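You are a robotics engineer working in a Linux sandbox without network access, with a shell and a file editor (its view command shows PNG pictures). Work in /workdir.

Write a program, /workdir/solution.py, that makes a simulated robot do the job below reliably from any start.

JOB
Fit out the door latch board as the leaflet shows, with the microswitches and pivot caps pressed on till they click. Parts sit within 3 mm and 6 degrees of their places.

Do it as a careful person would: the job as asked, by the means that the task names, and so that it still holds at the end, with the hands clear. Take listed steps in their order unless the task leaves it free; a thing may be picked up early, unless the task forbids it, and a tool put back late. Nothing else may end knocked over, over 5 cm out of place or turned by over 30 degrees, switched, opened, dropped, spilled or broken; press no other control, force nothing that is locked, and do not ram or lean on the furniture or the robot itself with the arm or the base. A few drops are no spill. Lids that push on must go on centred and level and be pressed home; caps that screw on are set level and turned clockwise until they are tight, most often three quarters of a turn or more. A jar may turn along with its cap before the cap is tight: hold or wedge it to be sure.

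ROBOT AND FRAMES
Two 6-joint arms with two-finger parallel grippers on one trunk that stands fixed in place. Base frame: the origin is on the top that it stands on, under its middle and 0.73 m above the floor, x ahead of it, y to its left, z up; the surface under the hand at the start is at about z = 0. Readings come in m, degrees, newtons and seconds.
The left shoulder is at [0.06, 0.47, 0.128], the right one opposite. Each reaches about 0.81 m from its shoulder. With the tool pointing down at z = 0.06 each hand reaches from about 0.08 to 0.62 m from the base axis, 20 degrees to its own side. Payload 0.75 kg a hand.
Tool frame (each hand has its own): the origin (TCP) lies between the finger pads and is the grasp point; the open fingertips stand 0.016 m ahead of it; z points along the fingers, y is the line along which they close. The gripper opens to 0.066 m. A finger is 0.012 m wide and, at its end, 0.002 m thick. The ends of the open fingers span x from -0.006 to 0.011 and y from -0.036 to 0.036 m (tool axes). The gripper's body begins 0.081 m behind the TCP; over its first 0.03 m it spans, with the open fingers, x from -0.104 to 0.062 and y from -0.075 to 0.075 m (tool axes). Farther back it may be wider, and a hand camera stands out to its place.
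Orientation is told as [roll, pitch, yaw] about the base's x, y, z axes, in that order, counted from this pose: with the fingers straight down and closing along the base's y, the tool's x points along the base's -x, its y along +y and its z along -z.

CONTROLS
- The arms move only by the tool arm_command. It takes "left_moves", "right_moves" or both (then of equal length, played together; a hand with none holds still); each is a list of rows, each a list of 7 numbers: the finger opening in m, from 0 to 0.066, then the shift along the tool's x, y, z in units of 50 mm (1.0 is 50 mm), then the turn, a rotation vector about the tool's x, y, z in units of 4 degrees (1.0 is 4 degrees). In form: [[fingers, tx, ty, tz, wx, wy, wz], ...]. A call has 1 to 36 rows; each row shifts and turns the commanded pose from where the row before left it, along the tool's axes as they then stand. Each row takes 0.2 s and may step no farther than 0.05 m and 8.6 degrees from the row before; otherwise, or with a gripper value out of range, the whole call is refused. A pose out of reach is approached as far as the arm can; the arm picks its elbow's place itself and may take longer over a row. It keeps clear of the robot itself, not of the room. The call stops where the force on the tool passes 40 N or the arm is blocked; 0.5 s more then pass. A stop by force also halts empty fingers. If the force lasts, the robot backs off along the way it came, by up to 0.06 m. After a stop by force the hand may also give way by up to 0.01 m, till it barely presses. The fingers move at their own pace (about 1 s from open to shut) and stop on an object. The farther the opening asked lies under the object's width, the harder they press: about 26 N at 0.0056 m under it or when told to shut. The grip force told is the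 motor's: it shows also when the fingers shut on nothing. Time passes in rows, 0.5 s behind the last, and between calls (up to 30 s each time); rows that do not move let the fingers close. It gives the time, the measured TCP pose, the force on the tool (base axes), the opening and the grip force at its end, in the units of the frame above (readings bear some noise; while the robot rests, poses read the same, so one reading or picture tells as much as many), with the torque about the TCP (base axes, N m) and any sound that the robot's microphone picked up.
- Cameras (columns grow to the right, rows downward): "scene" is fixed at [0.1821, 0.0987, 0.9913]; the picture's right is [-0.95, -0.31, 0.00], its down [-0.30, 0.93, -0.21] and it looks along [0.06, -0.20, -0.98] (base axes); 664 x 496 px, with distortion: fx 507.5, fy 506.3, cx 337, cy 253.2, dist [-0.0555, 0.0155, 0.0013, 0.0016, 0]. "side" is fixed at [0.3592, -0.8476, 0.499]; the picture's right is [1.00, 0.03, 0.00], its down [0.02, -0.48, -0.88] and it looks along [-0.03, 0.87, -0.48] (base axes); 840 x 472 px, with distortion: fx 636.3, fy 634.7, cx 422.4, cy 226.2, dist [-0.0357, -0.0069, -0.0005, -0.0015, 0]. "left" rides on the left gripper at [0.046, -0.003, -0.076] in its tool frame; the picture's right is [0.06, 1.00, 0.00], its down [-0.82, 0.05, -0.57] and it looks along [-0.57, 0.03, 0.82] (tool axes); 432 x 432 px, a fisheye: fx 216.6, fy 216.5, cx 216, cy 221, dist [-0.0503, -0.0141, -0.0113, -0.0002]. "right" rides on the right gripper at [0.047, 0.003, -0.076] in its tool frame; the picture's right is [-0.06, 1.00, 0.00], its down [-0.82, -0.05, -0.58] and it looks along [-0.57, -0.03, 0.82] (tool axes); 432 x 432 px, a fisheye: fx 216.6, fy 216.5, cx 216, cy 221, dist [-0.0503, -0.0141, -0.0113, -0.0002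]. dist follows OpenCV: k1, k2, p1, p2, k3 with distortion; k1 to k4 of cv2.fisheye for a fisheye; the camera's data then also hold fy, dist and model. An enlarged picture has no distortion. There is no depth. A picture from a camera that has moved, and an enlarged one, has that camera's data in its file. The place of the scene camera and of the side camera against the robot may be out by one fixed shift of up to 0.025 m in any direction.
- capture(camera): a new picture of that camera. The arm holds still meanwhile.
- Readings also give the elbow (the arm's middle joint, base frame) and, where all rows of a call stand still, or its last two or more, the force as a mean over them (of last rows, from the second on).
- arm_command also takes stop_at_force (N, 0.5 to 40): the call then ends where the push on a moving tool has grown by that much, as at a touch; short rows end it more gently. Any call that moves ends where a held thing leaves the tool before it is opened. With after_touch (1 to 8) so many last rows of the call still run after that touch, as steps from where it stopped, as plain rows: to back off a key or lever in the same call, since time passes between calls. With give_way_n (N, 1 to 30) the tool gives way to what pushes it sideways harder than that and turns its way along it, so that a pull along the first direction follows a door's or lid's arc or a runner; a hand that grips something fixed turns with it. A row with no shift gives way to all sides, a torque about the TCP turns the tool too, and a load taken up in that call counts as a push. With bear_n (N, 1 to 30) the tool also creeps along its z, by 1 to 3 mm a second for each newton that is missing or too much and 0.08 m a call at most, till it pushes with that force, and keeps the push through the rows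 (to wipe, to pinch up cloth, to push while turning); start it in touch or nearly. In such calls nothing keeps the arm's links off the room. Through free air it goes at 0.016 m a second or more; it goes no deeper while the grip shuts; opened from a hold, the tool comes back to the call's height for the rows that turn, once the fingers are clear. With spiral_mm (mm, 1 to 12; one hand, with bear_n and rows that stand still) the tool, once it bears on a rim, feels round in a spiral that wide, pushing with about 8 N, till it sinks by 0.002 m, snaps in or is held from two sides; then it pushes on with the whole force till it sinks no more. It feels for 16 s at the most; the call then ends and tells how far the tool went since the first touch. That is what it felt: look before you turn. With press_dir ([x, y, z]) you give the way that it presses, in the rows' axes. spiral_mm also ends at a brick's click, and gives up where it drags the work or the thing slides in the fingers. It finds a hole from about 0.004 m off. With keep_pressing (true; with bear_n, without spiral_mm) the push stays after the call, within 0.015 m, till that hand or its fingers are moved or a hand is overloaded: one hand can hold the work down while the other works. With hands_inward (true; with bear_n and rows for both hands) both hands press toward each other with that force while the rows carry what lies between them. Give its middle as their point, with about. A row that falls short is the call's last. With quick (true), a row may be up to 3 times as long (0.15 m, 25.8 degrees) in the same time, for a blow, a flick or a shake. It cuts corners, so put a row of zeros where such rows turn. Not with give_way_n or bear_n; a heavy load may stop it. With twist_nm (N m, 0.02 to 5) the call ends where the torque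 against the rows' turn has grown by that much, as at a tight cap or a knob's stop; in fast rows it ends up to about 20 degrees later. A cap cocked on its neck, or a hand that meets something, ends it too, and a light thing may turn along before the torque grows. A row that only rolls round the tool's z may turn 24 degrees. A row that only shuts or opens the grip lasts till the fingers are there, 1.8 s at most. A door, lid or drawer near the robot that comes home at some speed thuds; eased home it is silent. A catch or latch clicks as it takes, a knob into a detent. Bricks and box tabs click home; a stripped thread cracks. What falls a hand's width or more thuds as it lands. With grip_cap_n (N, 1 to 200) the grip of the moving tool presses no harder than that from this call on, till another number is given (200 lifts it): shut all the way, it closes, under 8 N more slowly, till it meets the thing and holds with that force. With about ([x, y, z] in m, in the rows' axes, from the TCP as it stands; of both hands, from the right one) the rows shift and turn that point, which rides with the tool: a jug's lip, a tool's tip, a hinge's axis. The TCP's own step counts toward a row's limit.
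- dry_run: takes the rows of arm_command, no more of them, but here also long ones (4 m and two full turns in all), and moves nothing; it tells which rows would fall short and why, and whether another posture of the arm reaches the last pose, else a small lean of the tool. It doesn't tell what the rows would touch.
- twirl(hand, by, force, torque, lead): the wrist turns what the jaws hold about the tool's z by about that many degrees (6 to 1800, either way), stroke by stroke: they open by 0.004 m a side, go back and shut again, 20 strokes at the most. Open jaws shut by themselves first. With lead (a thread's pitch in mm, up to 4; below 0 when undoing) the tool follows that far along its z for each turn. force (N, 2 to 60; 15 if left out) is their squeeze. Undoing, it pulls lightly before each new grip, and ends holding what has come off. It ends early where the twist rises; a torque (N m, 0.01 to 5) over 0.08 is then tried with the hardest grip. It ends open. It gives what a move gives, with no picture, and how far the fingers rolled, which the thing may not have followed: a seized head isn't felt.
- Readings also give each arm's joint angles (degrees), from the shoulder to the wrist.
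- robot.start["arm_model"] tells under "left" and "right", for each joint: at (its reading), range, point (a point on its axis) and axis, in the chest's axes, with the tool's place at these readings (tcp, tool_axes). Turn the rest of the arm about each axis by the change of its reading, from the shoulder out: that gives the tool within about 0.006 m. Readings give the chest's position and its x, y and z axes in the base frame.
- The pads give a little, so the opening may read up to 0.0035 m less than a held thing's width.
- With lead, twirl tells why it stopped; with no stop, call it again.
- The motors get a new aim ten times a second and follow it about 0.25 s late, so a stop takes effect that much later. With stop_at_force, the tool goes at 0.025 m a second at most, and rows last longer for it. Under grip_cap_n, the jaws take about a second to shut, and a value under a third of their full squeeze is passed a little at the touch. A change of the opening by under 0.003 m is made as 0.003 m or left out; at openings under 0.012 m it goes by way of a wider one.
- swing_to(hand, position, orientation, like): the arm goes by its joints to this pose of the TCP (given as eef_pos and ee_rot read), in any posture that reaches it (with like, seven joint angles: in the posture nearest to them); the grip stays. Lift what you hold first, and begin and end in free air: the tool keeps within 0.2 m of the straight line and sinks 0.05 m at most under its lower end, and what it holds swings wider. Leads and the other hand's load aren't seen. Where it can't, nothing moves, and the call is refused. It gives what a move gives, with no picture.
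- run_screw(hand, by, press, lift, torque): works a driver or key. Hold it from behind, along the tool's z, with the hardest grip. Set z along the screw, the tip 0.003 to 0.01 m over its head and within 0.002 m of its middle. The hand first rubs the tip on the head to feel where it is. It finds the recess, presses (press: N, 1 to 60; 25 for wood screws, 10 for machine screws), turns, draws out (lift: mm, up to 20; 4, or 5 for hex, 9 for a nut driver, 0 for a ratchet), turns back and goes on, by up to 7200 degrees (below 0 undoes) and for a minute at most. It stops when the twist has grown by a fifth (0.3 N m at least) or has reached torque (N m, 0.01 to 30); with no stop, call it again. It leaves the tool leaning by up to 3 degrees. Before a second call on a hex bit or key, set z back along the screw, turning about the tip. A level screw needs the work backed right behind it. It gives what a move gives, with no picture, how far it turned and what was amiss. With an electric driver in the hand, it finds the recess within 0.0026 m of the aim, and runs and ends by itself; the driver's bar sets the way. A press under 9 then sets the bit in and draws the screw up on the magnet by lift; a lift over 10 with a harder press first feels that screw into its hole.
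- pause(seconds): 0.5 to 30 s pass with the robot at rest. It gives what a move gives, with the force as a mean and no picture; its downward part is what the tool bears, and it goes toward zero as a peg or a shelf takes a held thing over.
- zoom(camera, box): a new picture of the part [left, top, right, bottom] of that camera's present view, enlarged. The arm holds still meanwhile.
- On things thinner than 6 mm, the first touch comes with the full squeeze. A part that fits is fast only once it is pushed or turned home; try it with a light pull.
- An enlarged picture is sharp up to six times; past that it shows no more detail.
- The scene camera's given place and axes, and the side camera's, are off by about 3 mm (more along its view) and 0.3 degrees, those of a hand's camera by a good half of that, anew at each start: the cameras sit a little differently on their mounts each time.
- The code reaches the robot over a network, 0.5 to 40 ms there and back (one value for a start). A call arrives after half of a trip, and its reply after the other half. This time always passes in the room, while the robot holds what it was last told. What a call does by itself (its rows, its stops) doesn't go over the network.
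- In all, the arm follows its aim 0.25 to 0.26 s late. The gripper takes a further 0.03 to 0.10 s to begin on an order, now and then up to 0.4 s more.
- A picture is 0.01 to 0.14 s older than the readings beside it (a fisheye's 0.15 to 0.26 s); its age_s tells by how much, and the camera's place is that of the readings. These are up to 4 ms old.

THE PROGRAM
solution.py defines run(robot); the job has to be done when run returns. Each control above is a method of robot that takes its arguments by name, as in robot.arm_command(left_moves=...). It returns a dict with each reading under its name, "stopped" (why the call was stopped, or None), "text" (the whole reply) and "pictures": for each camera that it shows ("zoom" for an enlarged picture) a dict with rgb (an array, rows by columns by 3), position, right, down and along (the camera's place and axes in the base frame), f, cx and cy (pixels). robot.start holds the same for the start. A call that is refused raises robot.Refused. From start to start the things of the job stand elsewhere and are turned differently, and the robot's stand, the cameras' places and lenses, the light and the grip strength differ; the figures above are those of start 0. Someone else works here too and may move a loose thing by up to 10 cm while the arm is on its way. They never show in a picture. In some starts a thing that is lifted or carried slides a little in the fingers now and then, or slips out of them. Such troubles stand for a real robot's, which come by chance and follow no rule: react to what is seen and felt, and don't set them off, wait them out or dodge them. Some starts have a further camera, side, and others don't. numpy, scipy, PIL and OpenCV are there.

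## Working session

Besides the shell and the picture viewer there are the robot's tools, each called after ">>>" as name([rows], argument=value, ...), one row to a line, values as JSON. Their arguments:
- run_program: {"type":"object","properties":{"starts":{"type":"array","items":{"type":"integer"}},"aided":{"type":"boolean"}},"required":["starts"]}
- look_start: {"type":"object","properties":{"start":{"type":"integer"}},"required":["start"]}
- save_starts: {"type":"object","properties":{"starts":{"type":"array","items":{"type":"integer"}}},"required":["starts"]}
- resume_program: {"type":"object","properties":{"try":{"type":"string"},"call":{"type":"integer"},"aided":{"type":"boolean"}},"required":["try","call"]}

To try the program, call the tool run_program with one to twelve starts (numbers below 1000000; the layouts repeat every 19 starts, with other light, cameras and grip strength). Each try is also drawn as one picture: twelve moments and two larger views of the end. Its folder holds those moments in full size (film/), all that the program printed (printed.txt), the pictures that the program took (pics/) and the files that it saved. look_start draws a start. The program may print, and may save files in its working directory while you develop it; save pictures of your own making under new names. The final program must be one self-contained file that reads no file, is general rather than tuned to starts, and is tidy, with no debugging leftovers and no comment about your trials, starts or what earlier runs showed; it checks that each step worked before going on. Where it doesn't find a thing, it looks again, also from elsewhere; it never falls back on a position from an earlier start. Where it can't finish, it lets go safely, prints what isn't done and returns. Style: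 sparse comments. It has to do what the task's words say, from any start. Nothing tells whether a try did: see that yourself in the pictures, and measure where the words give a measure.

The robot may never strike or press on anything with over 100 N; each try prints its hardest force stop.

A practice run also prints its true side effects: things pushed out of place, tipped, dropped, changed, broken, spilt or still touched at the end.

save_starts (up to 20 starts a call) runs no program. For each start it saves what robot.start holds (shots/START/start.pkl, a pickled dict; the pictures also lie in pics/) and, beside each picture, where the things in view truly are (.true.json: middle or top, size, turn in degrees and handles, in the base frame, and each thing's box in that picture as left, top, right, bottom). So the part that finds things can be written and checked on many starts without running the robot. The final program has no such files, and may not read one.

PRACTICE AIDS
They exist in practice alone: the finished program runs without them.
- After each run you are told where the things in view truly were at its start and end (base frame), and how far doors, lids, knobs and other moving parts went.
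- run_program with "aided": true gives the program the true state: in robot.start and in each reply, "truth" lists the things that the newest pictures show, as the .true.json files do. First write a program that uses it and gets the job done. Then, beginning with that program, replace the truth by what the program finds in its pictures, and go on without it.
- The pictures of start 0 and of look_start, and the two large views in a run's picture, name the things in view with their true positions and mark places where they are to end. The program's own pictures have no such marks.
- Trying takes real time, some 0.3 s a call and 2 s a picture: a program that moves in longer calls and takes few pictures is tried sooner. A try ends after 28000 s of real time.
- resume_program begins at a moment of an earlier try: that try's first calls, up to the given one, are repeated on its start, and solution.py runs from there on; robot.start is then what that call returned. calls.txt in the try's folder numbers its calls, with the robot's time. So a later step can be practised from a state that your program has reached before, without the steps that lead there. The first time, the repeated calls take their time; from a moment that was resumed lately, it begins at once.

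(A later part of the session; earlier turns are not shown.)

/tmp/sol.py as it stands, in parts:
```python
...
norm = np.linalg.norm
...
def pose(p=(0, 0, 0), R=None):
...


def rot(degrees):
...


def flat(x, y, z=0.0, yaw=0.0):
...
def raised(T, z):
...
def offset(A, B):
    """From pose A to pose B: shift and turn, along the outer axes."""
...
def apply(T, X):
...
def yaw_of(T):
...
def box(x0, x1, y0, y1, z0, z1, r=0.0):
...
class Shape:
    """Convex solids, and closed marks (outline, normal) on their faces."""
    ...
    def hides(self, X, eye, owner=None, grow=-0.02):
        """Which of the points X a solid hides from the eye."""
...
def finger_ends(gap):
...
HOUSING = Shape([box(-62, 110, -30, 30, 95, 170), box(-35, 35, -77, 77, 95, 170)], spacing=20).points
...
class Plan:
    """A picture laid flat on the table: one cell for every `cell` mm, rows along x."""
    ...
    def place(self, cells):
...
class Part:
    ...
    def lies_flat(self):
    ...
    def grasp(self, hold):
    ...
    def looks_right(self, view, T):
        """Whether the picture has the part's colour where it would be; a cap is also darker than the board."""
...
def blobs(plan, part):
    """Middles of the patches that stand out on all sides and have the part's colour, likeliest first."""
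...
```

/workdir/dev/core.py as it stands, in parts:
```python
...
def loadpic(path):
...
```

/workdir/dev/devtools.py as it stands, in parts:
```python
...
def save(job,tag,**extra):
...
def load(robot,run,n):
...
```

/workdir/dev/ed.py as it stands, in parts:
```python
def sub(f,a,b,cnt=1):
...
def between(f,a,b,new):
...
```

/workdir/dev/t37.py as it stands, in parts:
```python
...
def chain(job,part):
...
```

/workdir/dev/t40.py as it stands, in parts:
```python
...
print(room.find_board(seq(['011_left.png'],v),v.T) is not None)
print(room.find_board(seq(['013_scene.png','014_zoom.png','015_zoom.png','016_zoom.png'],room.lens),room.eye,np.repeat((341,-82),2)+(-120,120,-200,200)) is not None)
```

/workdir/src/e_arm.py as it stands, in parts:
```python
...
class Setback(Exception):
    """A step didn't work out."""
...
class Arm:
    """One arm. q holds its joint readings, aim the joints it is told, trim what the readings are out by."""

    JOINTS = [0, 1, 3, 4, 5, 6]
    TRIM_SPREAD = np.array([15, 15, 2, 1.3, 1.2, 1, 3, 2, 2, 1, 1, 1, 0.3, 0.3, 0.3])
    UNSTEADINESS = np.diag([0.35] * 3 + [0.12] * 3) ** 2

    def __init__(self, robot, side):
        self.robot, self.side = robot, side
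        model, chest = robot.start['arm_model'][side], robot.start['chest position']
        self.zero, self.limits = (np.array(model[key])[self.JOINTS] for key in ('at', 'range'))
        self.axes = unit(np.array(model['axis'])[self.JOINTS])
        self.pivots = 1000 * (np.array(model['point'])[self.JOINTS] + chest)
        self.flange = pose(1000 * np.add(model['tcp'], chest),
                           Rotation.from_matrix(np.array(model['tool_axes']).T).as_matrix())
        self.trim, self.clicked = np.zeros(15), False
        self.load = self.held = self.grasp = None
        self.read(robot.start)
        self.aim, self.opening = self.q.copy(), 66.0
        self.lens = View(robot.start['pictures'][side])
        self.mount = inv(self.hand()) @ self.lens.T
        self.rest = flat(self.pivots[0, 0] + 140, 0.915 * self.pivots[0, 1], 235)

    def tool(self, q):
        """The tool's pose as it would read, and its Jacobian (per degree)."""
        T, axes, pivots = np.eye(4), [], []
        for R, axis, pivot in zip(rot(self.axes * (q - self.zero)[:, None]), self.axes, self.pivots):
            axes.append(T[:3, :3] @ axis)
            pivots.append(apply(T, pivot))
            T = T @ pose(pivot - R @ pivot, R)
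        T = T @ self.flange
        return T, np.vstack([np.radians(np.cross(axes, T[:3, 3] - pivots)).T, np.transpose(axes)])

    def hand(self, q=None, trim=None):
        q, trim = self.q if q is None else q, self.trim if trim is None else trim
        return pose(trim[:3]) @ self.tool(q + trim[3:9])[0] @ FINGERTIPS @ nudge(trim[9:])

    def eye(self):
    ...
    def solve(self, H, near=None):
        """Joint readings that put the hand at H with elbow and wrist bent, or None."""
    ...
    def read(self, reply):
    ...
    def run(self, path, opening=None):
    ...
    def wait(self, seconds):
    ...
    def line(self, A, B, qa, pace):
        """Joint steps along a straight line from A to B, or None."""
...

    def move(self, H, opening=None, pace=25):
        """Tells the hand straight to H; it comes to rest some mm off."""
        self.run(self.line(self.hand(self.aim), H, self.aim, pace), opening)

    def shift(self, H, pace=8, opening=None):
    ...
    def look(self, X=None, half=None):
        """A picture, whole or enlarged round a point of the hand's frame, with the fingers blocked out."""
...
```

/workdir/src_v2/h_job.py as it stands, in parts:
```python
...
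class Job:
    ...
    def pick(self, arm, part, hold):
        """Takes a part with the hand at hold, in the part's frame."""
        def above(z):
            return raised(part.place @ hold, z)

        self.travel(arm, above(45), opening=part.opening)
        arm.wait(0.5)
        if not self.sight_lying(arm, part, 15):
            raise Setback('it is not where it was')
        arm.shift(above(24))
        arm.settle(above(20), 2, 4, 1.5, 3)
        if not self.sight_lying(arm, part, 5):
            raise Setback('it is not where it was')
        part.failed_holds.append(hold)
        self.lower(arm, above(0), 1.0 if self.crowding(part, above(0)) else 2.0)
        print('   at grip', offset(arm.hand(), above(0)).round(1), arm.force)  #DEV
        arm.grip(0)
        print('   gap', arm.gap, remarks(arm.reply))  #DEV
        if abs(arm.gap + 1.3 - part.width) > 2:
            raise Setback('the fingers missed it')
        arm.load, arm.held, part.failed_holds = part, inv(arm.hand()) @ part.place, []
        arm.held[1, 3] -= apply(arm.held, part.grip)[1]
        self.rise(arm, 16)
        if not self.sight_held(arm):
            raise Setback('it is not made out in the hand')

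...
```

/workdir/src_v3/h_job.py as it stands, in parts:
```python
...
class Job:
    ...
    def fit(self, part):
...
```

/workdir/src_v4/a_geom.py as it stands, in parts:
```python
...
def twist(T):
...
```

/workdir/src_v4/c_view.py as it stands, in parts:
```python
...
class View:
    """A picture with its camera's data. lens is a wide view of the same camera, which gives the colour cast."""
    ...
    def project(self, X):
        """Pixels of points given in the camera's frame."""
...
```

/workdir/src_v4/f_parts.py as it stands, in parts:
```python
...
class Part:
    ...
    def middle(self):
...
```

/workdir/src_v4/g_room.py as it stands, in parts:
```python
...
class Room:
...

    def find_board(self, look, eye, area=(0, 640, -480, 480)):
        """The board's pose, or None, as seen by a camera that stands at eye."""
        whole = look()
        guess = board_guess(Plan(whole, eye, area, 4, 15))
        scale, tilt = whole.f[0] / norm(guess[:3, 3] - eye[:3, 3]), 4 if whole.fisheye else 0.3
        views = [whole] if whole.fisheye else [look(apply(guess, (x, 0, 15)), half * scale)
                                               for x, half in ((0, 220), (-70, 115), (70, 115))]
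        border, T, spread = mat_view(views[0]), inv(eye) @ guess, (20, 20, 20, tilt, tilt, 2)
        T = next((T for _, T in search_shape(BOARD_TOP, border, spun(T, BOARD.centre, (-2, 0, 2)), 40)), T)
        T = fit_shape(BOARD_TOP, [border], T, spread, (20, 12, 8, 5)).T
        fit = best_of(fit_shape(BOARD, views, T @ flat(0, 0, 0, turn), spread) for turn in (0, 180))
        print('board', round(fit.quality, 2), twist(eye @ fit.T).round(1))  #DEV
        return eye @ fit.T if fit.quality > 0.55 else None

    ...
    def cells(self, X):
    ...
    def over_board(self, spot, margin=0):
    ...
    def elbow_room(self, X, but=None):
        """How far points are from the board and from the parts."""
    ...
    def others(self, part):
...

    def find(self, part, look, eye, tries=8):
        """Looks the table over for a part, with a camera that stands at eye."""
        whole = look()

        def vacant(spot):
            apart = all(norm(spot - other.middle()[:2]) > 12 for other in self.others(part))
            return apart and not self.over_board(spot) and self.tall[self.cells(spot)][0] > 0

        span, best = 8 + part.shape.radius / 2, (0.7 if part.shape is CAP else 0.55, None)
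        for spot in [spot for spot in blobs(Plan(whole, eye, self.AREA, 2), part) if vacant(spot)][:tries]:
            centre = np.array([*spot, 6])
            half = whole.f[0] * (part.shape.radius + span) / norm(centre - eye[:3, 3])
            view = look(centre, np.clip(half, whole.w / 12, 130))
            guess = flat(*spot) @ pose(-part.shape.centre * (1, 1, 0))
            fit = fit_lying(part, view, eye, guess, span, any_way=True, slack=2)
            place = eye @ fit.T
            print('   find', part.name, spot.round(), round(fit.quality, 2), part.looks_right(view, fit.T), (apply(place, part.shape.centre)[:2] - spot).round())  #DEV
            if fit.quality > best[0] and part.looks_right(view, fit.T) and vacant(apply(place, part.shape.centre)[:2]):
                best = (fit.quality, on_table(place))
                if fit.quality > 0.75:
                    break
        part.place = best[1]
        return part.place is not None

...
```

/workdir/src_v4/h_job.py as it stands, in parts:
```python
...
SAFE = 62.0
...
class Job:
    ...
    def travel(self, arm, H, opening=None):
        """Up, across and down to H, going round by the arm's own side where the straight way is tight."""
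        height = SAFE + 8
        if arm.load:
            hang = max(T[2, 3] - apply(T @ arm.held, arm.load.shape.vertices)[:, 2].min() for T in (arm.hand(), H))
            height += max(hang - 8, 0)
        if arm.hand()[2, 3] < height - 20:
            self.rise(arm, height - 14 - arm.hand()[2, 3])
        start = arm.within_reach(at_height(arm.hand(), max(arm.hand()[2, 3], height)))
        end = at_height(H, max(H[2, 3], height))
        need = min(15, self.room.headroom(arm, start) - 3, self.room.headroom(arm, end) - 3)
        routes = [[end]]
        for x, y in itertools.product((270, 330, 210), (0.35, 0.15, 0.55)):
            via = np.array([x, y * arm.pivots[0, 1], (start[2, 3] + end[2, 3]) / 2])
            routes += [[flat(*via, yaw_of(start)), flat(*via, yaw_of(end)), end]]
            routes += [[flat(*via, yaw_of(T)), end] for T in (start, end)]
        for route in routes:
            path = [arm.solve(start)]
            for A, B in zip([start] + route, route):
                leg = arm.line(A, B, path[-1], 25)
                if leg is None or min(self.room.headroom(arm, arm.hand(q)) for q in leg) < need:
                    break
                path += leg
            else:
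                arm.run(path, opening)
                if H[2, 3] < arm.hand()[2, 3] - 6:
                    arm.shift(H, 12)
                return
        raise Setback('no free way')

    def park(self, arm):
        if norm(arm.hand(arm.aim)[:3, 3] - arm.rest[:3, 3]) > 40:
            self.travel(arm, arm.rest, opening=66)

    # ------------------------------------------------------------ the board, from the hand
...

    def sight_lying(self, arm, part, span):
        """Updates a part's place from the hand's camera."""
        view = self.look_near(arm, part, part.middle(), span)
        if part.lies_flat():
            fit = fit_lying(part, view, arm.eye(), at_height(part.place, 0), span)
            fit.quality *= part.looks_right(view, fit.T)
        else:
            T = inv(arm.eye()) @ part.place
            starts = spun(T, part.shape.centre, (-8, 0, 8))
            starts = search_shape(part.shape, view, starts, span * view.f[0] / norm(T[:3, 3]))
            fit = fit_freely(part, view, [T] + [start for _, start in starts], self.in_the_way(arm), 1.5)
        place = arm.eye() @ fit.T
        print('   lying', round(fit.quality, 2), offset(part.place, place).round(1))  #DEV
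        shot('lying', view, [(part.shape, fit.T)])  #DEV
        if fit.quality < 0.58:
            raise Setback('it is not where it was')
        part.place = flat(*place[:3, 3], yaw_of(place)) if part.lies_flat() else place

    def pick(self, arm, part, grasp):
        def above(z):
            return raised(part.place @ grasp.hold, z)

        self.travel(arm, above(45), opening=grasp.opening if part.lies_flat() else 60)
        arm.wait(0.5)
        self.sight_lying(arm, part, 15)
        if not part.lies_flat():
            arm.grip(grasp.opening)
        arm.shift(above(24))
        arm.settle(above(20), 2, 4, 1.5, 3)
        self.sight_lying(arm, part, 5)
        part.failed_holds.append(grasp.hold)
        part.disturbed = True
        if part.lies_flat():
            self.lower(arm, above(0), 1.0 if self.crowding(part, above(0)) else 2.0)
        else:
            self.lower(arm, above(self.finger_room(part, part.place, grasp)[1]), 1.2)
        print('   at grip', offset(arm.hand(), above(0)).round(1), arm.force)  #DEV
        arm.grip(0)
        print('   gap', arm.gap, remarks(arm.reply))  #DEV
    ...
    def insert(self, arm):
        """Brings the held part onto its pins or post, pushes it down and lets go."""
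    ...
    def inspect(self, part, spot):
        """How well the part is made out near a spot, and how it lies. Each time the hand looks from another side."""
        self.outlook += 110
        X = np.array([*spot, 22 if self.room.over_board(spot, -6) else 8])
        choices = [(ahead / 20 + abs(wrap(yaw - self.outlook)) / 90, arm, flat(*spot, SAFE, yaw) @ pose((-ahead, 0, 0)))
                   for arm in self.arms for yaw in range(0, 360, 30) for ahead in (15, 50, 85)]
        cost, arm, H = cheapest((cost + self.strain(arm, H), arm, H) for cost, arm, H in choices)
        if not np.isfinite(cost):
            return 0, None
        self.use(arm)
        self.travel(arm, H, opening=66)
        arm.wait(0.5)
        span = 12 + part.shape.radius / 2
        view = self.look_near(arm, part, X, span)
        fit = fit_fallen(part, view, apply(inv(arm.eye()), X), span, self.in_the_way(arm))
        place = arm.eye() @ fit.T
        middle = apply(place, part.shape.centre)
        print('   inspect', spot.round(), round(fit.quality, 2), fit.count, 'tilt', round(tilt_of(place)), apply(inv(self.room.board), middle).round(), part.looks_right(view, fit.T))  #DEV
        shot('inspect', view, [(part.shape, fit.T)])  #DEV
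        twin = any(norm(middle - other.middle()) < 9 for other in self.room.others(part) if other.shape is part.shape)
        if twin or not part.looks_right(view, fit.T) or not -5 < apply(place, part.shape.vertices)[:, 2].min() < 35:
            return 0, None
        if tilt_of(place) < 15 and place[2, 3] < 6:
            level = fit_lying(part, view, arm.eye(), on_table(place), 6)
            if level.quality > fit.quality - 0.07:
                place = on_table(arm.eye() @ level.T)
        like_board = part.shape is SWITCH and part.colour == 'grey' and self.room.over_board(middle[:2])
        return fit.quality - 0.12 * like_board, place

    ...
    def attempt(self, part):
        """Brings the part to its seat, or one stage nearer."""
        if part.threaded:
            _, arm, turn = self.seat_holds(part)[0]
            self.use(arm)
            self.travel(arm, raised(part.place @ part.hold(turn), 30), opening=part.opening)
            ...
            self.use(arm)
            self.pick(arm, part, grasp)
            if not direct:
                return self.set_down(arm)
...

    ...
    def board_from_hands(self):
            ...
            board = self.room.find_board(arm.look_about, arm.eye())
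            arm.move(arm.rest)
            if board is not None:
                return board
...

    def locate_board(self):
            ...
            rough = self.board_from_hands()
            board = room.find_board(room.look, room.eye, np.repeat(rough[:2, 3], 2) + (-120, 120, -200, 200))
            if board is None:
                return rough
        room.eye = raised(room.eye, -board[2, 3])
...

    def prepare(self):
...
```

View /workdir/v/m6001b.png

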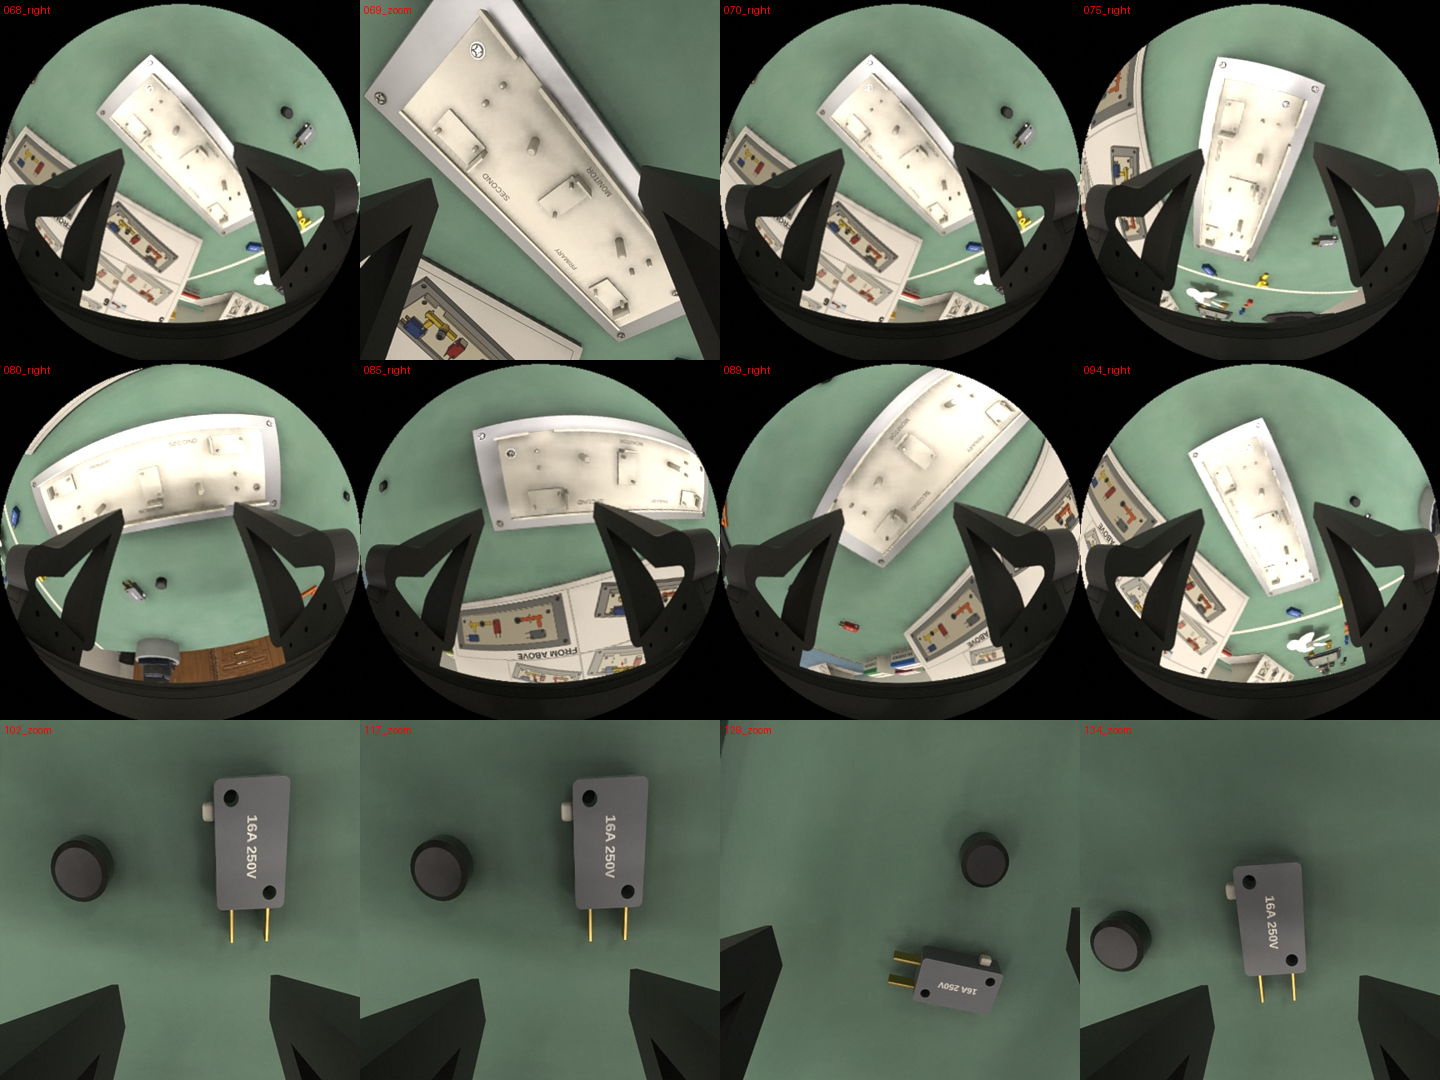

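```bash
cd /workdir/dev && export OMP_NUM_THREADS=1 && python - <<'EOF'
import json
for r in ('037','038'):
    print(r,json.load(open(f'/workdir/runs/{r}_start6001/pics/035_left.json'))['position'] if r=='037' else [ (f,json.load(open(f))['position']) for f in sorted(__import__('glob').glob(f'/workdir/runs/{r}_start6001/pics/0*_left.json'))[2:3]])
EOF
sed -i 's/np.repeat((341,-82),2)/np.repeat((340.5,-81.9),2)/' t40.py; python t40.py
```

```text
037 [0.2862, 0.0295, 0.2141]
038 [('/workdir/runs/038_start6001/pics/042_left.json', [0.279, 0.0515, 0.2135])]
board 0.54 [ 357.4 -110.    23.9   -0.9    0.9  -89.7]
False
board 0.78 [340.5 -81.9  -2.9  -1.7   0.3 -90.5]
True
board 0.6 [ 358.9 -106.7   19.3   -0.8    1.1  -89.7]
True
```

>>> save_starts(starts=[6001])

```text
shots/6001: start.pkl, pics/000_scene.true.json, pics/000_right.true.json, pics/000_left.true.json, pics/000_side.true.json
```

```bash
cd /workdir/dev && export OMP_NUM_THREADS=1 && cat > t41.py <<'EOF'
from devtools import *
import core
core.shot=lambda *a,**k:None; core.save=lambda *a,**k:None
d='/workdir/runs/037_start6001/pics/'
files=iter(sorted(glob.glob(d+'*.png'))[4:])
start=pickle.load(open('/workdir/shots/6001/start.pkl','rb'))
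class R:
    Refused=KeyError
    def __init__(s): s.start=start
    def pic(s,camera,key):
        f=next(files);p=loadpic(f)
        assert key in f,(f,key)
        for a in job.arms:
            if a.side==camera:
                T=View(p).T@inv(a.told);trim=a.trim;a.trim=np.zeros(15);a.q=a.solve(T);a.trim=trim;a.gap=66
        return {'text':'','pictures':{key:p}}
    def capture(s,camera): return s.pic(camera,camera)
    def zoom(s,camera,box): return s.pic(camera,'zoom')
job=Job(R())
for a in job.arms:
    a.told=a.mount.copy();a.move=a.wait=lambda *x,**k:None
job.travel=job.park=lambda *x,**k:None
def bfh():
    a=job.arms[0];v=a.look();return job.room.find_board(lambda:v,a.eye())
job.board_from_hands=bfh
job.prepare()
for p in job.room.parts: print(p.name,None if p.place is None else p.middle().round())
print('board',twist(job.room.board).round(1))
EOF
python t41.py 2>&1 | cut -c1-170
```

```text
board 0.54 [ 357.4 -110.    23.9   -0.9    0.9  -89.7]
board 0.79 [340.5 -81.8  -2.9  -1.7   0.3 -90.5]
board 0.61 [ 359.  -106.4   18.8   -0.7    1.1  -89.6]
   find grey microswitch [212. -48.] 0.96 True [ 4. -2.]
   find red microswitch [ 458. -424.] 0.93 True [-5.  1.]
   find blue microswitch [382. 114.] 0.98 True [-3.  6.]
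   find orange latch lever [ 122. -360.] 0.69 True [-9. 12.]
Traceback (most recent call last):
  File "/workdir/dev/t41.py", line 26, in <module>
    job.prepare()
    ~~~~~~~~~~~^^
  File "/workdir/src/h_job.py", line 635, in prepare
    self.room.find(part, self.room.look, self.room.eye)
    ~~~~~~~~~~~~~~^^^^^^^^^^^^^^^^^^^^^^^^^^^^^^^^^^^^^
  File "/workdir/src/g_room.py", line 106, in find
    view = look(centre, np.clip(half, whole.w / 12, 130))
  File "/workdir/src/g_room.py", line 20, in look
    return View(self.robot.zoom(camera='scene', box=corners)['pictures']['zoom'], self.lens)
                ~~~~~~~~~~~~~~~^^^^^^^^^^^^^^^^^^^^^^^^^^^^^
  File "/workdir/dev/t41.py", line 18, in zoom
    def zoom(s,camera,box): return s.pic(camera,'zoom')
                                   ~~~~~^^^^^^^^^^^^^^^
  File "/workdir/dev/t41.py", line 12, in pic
    assert key in f,(f,key)
           ^^^^^^^^
AssertionError: ('/workdir/runs/037_start6001/pics/026_scene.png', 'zoom')
```

```bash
cd /workdir/dev && export OMP_NUM_THREADS=1 && python - <<'EOF'
s=open('t41.py').read()
s=s.replace("    def zoom(s,camera,box): return s.pic(camera,'zoom')","""    def zoom(s,camera,box):
        r=s.pic(camera,'zoom')
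        if camera=='scene':
            v=View(r['pictures']['zoom']);ray=v.T[:3,:3]@np.r_[(np.array([v.w/2,v.h/2])-v.c)/v.f,1]
            print('      box',np.add(box[:2],box[2:])/2,'recorded',job.room.lens.project(job.room.lens.T[:3,:3].T@ray)[0].round())
        return r""")
s=s.replace("job.prepare()","""if len(sys.argv)>1:
    fb=job.room.find_board
    def fb2(look,eye,area=None):
        if area is None: return fb(look,eye)
        fb(look,eye,area);return None
    job.room.find_board=fb2
job.prepare()""")
open('t41.py','w').write(s)
EOF
python t41.py 2>&1 | cut -c1-170 | grep -v "^  File\|~~\|\^\^" | head -20; echo; python t41.py x 2>&1 | cut -c1-170 | tail -n +10
```

```text
      box [391.5 269. ] recorded [391. 269.]
      box [380.5 245.5] recorded [380. 245.]
      box [403.5 293.5] recorded [403. 293.]
board 0.54 [ 357.4 -110.    23.9   -0.9    0.9  -89.7]
board 0.79 [340.5 -81.8  -2.9  -1.7   0.3 -90.5]
      box [392.  269.5] recorded [391. 270.]
      box [381.5 246.5] recorded [380. 246.]
      box [403.5 294.5] recorded [402. 294.]
board 0.61 [ 359.  -106.4   18.8   -0.7    1.1  -89.6]
      box [320.  272.5] recorded [319. 272.]
   find grey microswitch [212. -48.] 0.96 True [ 4. -2.]
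      box [494.5 399.5] recorded [494. 399.]
   find red microswitch [ 458. -424.] 0.93 True [-5.  1.]
      box [373.5 205. ] recorded [373. 205.]
   find blue microswitch [382. 114.] 0.98 True [-3.  6.]
      box [313.  411.5] recorded [313. 411.]
   find orange latch lever [ 122. -360.] 0.69 True [-9. 12.]
Traceback (most recent call last):

      box [319.5 272.5] recorded [319. 272.]
   find grey microswitch [214. -34.] 0.96 True [ 4. -5.]
      box [494.5 399.5] recorded [494. 399.]
   find red microswitch [ 466. -416.] 0.93 True [-8. -2.]
      box [373.5 205.5] recorded [373. 205.]
   find blue microswitch [388. 130.] 0.98 True [-4.  3.]
      box [313.5 411.5] recorded [313. 411.]
   find orange latch lever [ 124. -352.] 0.78 True [-9. 12.]
      box [325.5 212.5] recorded [325. 212.]
   find yellow latch lever [270. 136.] 0.79 True [ -3. -10.]
      box [331.5 288. ] recorded [331. 288.]
   find first pivot cap [228. -82.] 0.95 True [-0.  3.]
      box [421.5 405.5] recorded [421. 405.]
   find second pivot cap [ 326. -392.] 0.95 True [1. 5.]
   fingers 0.6 [ 2.3  0.2 -3.3 -0.1 -0.   0. ]
   cal 0.78 [-21.8  -6.8  -1.8   1.2  -3.    0.6]
   cal 0.8 [ 0.   0.   1.3  0.2  0.2 -0.1]
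   cal 0.86 [-2.7 -0.6 -0.2  0.2 -0.5  0.1]
   cal 0.82 [-0.3 -0.2  0.1 -0.1 -0.3  0.1]
   cal 0.86 [-1.2 -0.8  0.3  0.1 -0.4  0.1]
   cal 0.82 [-1.   0.3 -1.1 -0.1 -0.3 -0. ]
   trim [-17.7  -4.9  -0.5   1.3   0.2  -0.3  -3.2   0.1   1.6   0.2   1.5  -0.1  -0.1  -0.1   0. ] [0.6 0.4 0.5 0.2 0.4 0.3] [0.78 0.8  0.86 0.82 0.86 0.82]
   fingers 0.56 [ 0.2 -1.5 -2.3  0.  -0.1  0.1]
   cal 0.78 [-2.3  6.7 11.2 -3.5  0.8 -0.6]
   cal 0.82 [-16.7  -2.2  -6.2   0.1  -4.8   0.5]
   cal 0.82 [-2.5  0.7 -0.3 -0.  -0.7 -0.1]
   cal 0.87 [-0.9  1.6 -0.4 -0.5 -0.2 -0. ]
   cal 0.86 [-0.4 -0.1 -0.   0.  -0.1 -0. ]
   cal 0.81 [-0.6  0.  -0.7 -0.  -0.2  0. ]
   trim [-22.9   8.   -0.3   0.8  -0.3   0.2  -5.2  -0.    2.6  -0.3  -0.4  -0.1  -0.2   0.2  -0.1] [0.1 0.2 0.1 0.2 0.1 0.3] [0.82 0.82 0.83 0.87 0.86 0.81]
grey microswitch [218. -39.   5.]
red microswitch [ 458. -418.    6.]
blue microswitch [384. 133.   6.]
orange latch lever [ 115. -340.    7.]
yellow latch lever [267. 126.   7.]
first pivot cap [228. -79.   6.]
second pivot cap [ 327. -387.    6.]
board [340.5 -81.8   0.   -0.   -0.  -90.5]
```

```bash
cd /workdir && python - <<'EOF'
from PIL import Image, ImageDraw
import glob,json
fs=sorted(glob.glob('runs/037_start6001/pics/*.png'),key=lambda f:int(f.split('/')[-1].split('_')[0]))
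last=max(i for i,f in enumerate(fs) if '_right' in f or '_left' in f)
fs=[f for f in fs[last+1:] if 'zoom' in f]
print(len(fs))
W=Image.new('RGB',(8*180,4*180))
for k,f in enumerate(fs[:32]):
    d=json.load(open(f[:-3]+'json'))
    im=Image.open(f).convert('RGB').resize((180,180));ImageDraw.Draw(im).text((2,2),f.split('/')[-1][:4]+str([round(1000*v) for v in d['position']]),fill=(255,255,0));W.paste(im,((k%8)*180,(k//8)*180))
W.save('v/m6001c.png')
EOF
```

```text
85
```

View /workdir/v/m6001c.png

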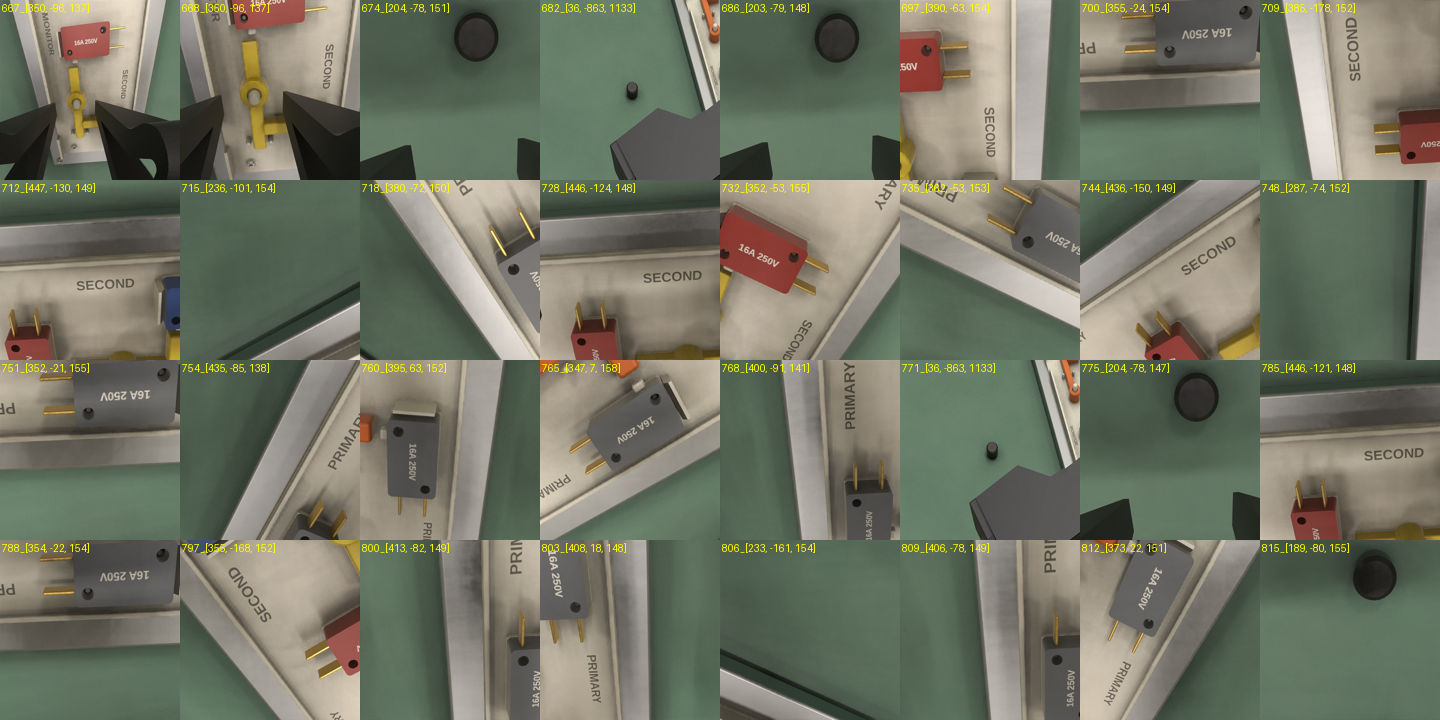

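```bash
cd /workdir/dev && cat > /tmp/e4.py <<'EOF'
import sys; sys.path.insert(0,'/workdir/dev')
from ed import *
between('e_arm.py','    def tool(self, q):','    def hand(self','''    def chain(self, q):
        """The tool's pose as it would read, the joints' axes, and a point on each."""
        T, axes, pivots = np.eye(4), [], []
        for R, axis, pivot in zip(rot(self.axes * (q - self.zero)[:, None]), self.axes, self.pivots):
            axes.append(T[:3, :3] @ axis)
            pivots.append(apply(T, pivot))
            T = T @ pose(pivot - R @ pivot, R)
        return T @ self.flange, axes, pivots

    def tool(self, q):
        """The tool's pose as it would read, and its Jacobian (per degree)."""
        T, axes, pivots = self.chain(q)
        return T, np.vstack([np.radians(np.cross(axes, T[:3, 3] - pivots)).T, np.transpose(axes)])

    def bulk(self, swivel):
        """The rough shape of the arm at rest, swivelled about its shoulder."""
        q = self.solve(self.rest) + swivel * self.SHOULDER
        joints = [box(-40, 40, -40, 40, -40, 40) + pivot for pivot in self.chain(q)[2]]
        hand = apply(self.hand(q), np.vstack([HOUSING, finger_ends(66)]))
        return Shape([np.vstack(pair) for pair in zip(joints, joints[1:])] + [hand], spacing=100)

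''')
sub('e_arm.py','''    JOINTS = [0, 1, 3, 4, 5, 6]
''','''    JOINTS = [0, 1, 3, 4, 5, 6]
    SHOULDER = np.eye(6)[0]
''')
sub('e_arm.py','''0.915 * self.pivots[0, 1], 235)
''','''0.915 * self.pivots[0, 1], 235)
        self.rest_swivel = self.swivelled = 0
''')
sub('e_arm.py','''    def move(self, H, opening=None, pace=25):
        """Tells the hand straight to H; it comes to rest some mm off."""
        self.run(self.line(self.hand(self.aim), H, self.aim, pace), opening)
''','''    def swivel(self, angle):
        """Turns the resting arm about its shoulder."""
        by, self.swivelled = angle - self.swivelled, angle
        if by:
            self.run([self.aim + t * by * self.SHOULDER for t in np.linspace(0, 1, abs(by) // 5 + 1)])

    def move(self, H):
        """Tells the hand straight to H; it comes to rest some mm off."""
        self.swivel(0)
        self.run(self.line(self.hand(self.aim), H, self.aim, 25))

    def retire(self):
        self.move(self.rest)
        self.swivel(self.rest_swivel)
''')
sub('g_room.py','''    def find_board(self, look, eye, area=(0, 640, -480, 480)):
''','''    def best_swivel(self, arm):
        """The swivel at which the resting arm hides least of the table, and above all of its middle."""
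        X = np.mgrid[100:501:20, -400:401:20, :1].reshape(3, -1).T.astype(float)
        weight = 1 + 6 * np.exp(-(((X - (330, 0, 0)) / (130, 250, 1)) ** 2).sum(1))
        outward = int(np.sign(arm.pivots[0, 1] * arm.axes[0, 2]))

        def cost(swivel):
            return np.average(arm.bulk(swivel).hides(X, self.eye[:3, 3]), weights=weight) + abs(swivel) / 3000

        return min((outward * angle for angle in range(0, 136, 15)), key=cost)

    def find_board(self, look, eye, area=(0, 640, -480, 480), least=0.55):
''')
sub('g_room.py','if fit.quality > 0.55 else None','if fit.quality > least else None')
between('g_room.py','    def find(self, part','        span, best =','''    def is_vacant(self, spot, part):
        """Whether the part could lie at this spot of the table."""
        apart = all(norm(spot - other.middle()[:2]) > 12 for other in self.others(part))
        return apart and not self.over_board(spot) and self.tall[self.cells(spot)][0] > 0

    def find(self, part, look, eye, tries=8):
        """Looks the table over for a part, with a camera that stands at eye."""
        whole = look()
        spots = [spot for spot in blobs(Plan(whole, eye, self.AREA, 2), part) if self.is_vacant(spot, part)]
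''')
sub('g_room.py','for spot in [spot for spot in blobs(Plan(whole, eye, self.AREA, 2), part) if vacant(spot)][:tries]:','for spot in spots[:tries]:')
sub('g_room.py','''            if fit.quality > best[0] and part.looks_right(view, fit.T) and vacant(apply(place, part.shape.centre)[:2]):
''','''            vacant = self.is_vacant(apply(place, part.shape.centre)[:2], part)
            if fit.quality > best[0] and part.looks_right(view, fit.T) and vacant:
''')
sub('h_job.py','''        height = SAFE + 8
        if arm.load:
''','''        arm.swivel(0)
        height = SAFE + 8
        if arm.load:
''')
sub('h_job.py','''        if norm(arm.hand(arm.aim)[:3, 3] - arm.rest[:3, 3]) > 40:
            self.travel(arm, arm.rest, opening=66)
''','''        if not arm.swivelled and norm(arm.hand(arm.aim)[:3, 3] - arm.rest[:3, 3]) > 40:
            self.travel(arm, arm.rest, opening=66)
        arm.swivel(arm.rest_swivel)
''')
sub('h_job.py','''            arm.move(arm.rest)
            if board is not None:''','''            arm.retire()
            if board is not None:''')
sub('h_job.py','''            arm.move(arm.rest)
        self.room.survey''','''            arm.rest_swivel = self.room.best_swivel(arm)
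            print('swivel', arm.rest_swivel)  #DEV
            arm.retire()
        self.room.survey''')
sub('h_job.py','''(-120, 120, -200, 200))
            if board is None:
''','''(-120, 120, -200, 200), 0.4)
            if board is None or norm(offset(rough, board) / (1, 1, 1, 0.2, 0.2, 0.1)) > 70:
''')
sub('h_job.py','''    def sight_lying(self, arm, part, span):
        """Updates a part's place from the hand's camera."""
''','''    def sight_lying(self, arm, part, span, least=0.58):
        """Updates a part's place from the hand's camera, if it is made out there."""
''')
between('h_job.py','        if fit.quality < 0.58:','        if not part.lies_flat():\n            arm.grip','''        if fit.quality > least:
            part.place = flat(*place[:3, 3], yaw_of(place)) if part.lies_flat() else place
        return fit.quality > least

    def approach(self, arm, part, grasp):
        """Brings the open hand over the part. Tells whether it lies where the grasp was planned."""
        planned = part.middle()
        self.travel(arm, raised(part.place @ grasp.hold, 45), opening=grasp.opening if part.lies_flat() else 60)
        arm.wait(0.5)
        if self.sight_lying(arm, part, 15):
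            return norm(part.middle() - planned) < 12
        if part.lies_flat() and self.sight_lying(arm, part, 40, 0.72) and self.room.is_vacant(part.middle()[:2], part):
            return False
        raise Setback('it is not where it was')

    def pick(self, arm, part, grasp):
        def above(z):
            return raised(part.place @ grasp.hold, z)

''')
sub('h_job.py','''        self.sight_lying(arm, part, 5)
''','''        if not self.sight_lying(arm, part, 5):
            raise Setback('it is not where it was')
''')
sub('h_job.py','''            self.pick(arm, part, grasp)
            if not direct:''','''            if not self.approach(arm, part, grasp):
                return
            self.pick(arm, part, grasp)
            if not direct:''')
sub('h_job.py','''        if twin or not part.looks_right(view, fit.T) or not -5 < apply(place, part.shape.vertices)[:, 2].min() < 35:
''','''        lowest, room = apply(place, part.shape.vertices)[:, 2].min(), self.room.elbow_room(apply(place, part.core), part)
        if twin or not part.looks_right(view, fit.T) or not -5 < lowest < 35 or room < -1.5:
''')
EOF
python /tmp/e4.py && cd .. && python dev/build.py /tmp/sol.py && python dev/lint.py /tmp/sol.py; grep -n "\.move(" src/*.py; cd dev; cat > t42.py <<'EOF'
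from devtools import *
import time
start=pickle.load(open('/workdir/shots/6001/start.pkl','rb'))
class R: start=start
job=Job(R)
print(job.arms[0].limits,job.arms[0].axes[0],job.arms[1].axes[0]);print(np.round(job.arms[1].chain(job.arms[1].solve(job.arms[1].rest))[2]))
P={}
for f in sorted(glob.glob('/workdir/shots/*/pics/000_scene.json')+glob.glob('/workdir/runs/0[23]*/pics/000_scene.json')):
    d=json.load(open(f));P[f.split('/')[3].split('start')[-1]]=1000*np.array(d['position'])
X = np.mgrid[100:501:20, -400:401:20, :1].reshape(3, -1).T.astype(float)
B = np.mgrid[260:411:20, -220:211:20, :1].reshape(3, -1).T.astype(float)
n0=0;t=time.time()
for n,p in P.items():
    job.room.eye=pose(p);sw=[job.room.best_swivel(a) for a in job.arms]
    h=lambda sw,X:np.mean(job.arms[0].bulk(sw[0]).hides(X,p)|job.arms[1].bulk(sw[1]).hides(X,p)).round(2)
    if any(sw) or h(sw,B)>0: print(n,p.round(),sw,'table',h([0,0],X),'->',h(sw,X),'board',h([0,0],B),'->',h(sw,B))
    else: n0+=1
print(n0,len(P),(time.time()-t)/len(P))
EOF
OMP_NUM_THREADS=1 python t42.py
```

```text
1734 lines
long 1566 121
src/e_arm.py:174:        self.move(self.rest)
src/h_job.py:624:            arm.move(flat(210, 0.3 * arm.pivots[0, 1], 200, -yaw * np.sign(arm.pivots[0, 1])))
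[[-175.  175.]
 [-104.   70.]
 [   2.  178.]
 [-175.  175.]
 [-105.  126.]
 [-175.  175.]] [ 0.  0. -1.] [0. 0. 1.]
[[  60. -470.   80.]
 [  60. -470.  128.]
 [ -81. -509.  397.]
 [ 109. -456.  433.]
 [ 203. -430.  451.]
 [ 203. -430.  346.]]
2005 [ -15. -334.  977.] [0, -15] table 0.02 -> 0.0 board 0.0 -> 0.0
5020 [ -43. -351.  998.] [0, -15] table 0.03 -> 0.0 board 0.0 -> 0.0
5022 [-162.  396.  699.] [-15, 0] table 0.03 -> 0.0 board 0.0 -> 0.0
5028 [423. 656. 710.] [-45, 0] table 0.09 -> 0.01 board 0.0 -> 0.0
5051 [ 270. -787.  735.] [0, -90] table 0.38 -> 0.0 board 0.44 -> 0.0
6001 [  36. -863. 1133.] [0, -105] table 0.3 -> 0.08 board 0.45 -> 0.0
6009 [ -18. -284. 1245.] [0, -15] table 0.01 -> 0.0 board 0.0 -> 0.0
1003 [ -52. -279. 1250.] [0, -15] table 0.01 -> 0.0 board 0.0 -> 0.0
1032 [ 152. -322.  971.] [0, -15] table 0.02 -> 0.0 board 0.0 -> 0.0
129 138 0.12220499826514203
```

```bash
cd /workdir/dev && python - <<'EOF'
from ed import *
sub('h_job.py','''        lowest, room = apply(place, part.shape.vertices)[:, 2].min(), self.room.elbow_room(apply(place, part.core), part)
        if twin or not part.looks_right(view, fit.T) or not -5 < lowest < 35 or room < -1.5:
''','''        afloat = not -5 < apply(place, part.shape.vertices)[:, 2].min() < 35
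        embedded = self.room.elbow_room(apply(place, part.core), part) < -1.5
        if twin or afloat or embedded or not part.looks_right(view, fit.T):
''')
EOF
cd .. && python dev/build.py /tmp/sol.py && python dev/lint.py /tmp/sol.py; cp dev/main.py solution.py
```

```text
1735 lines
```

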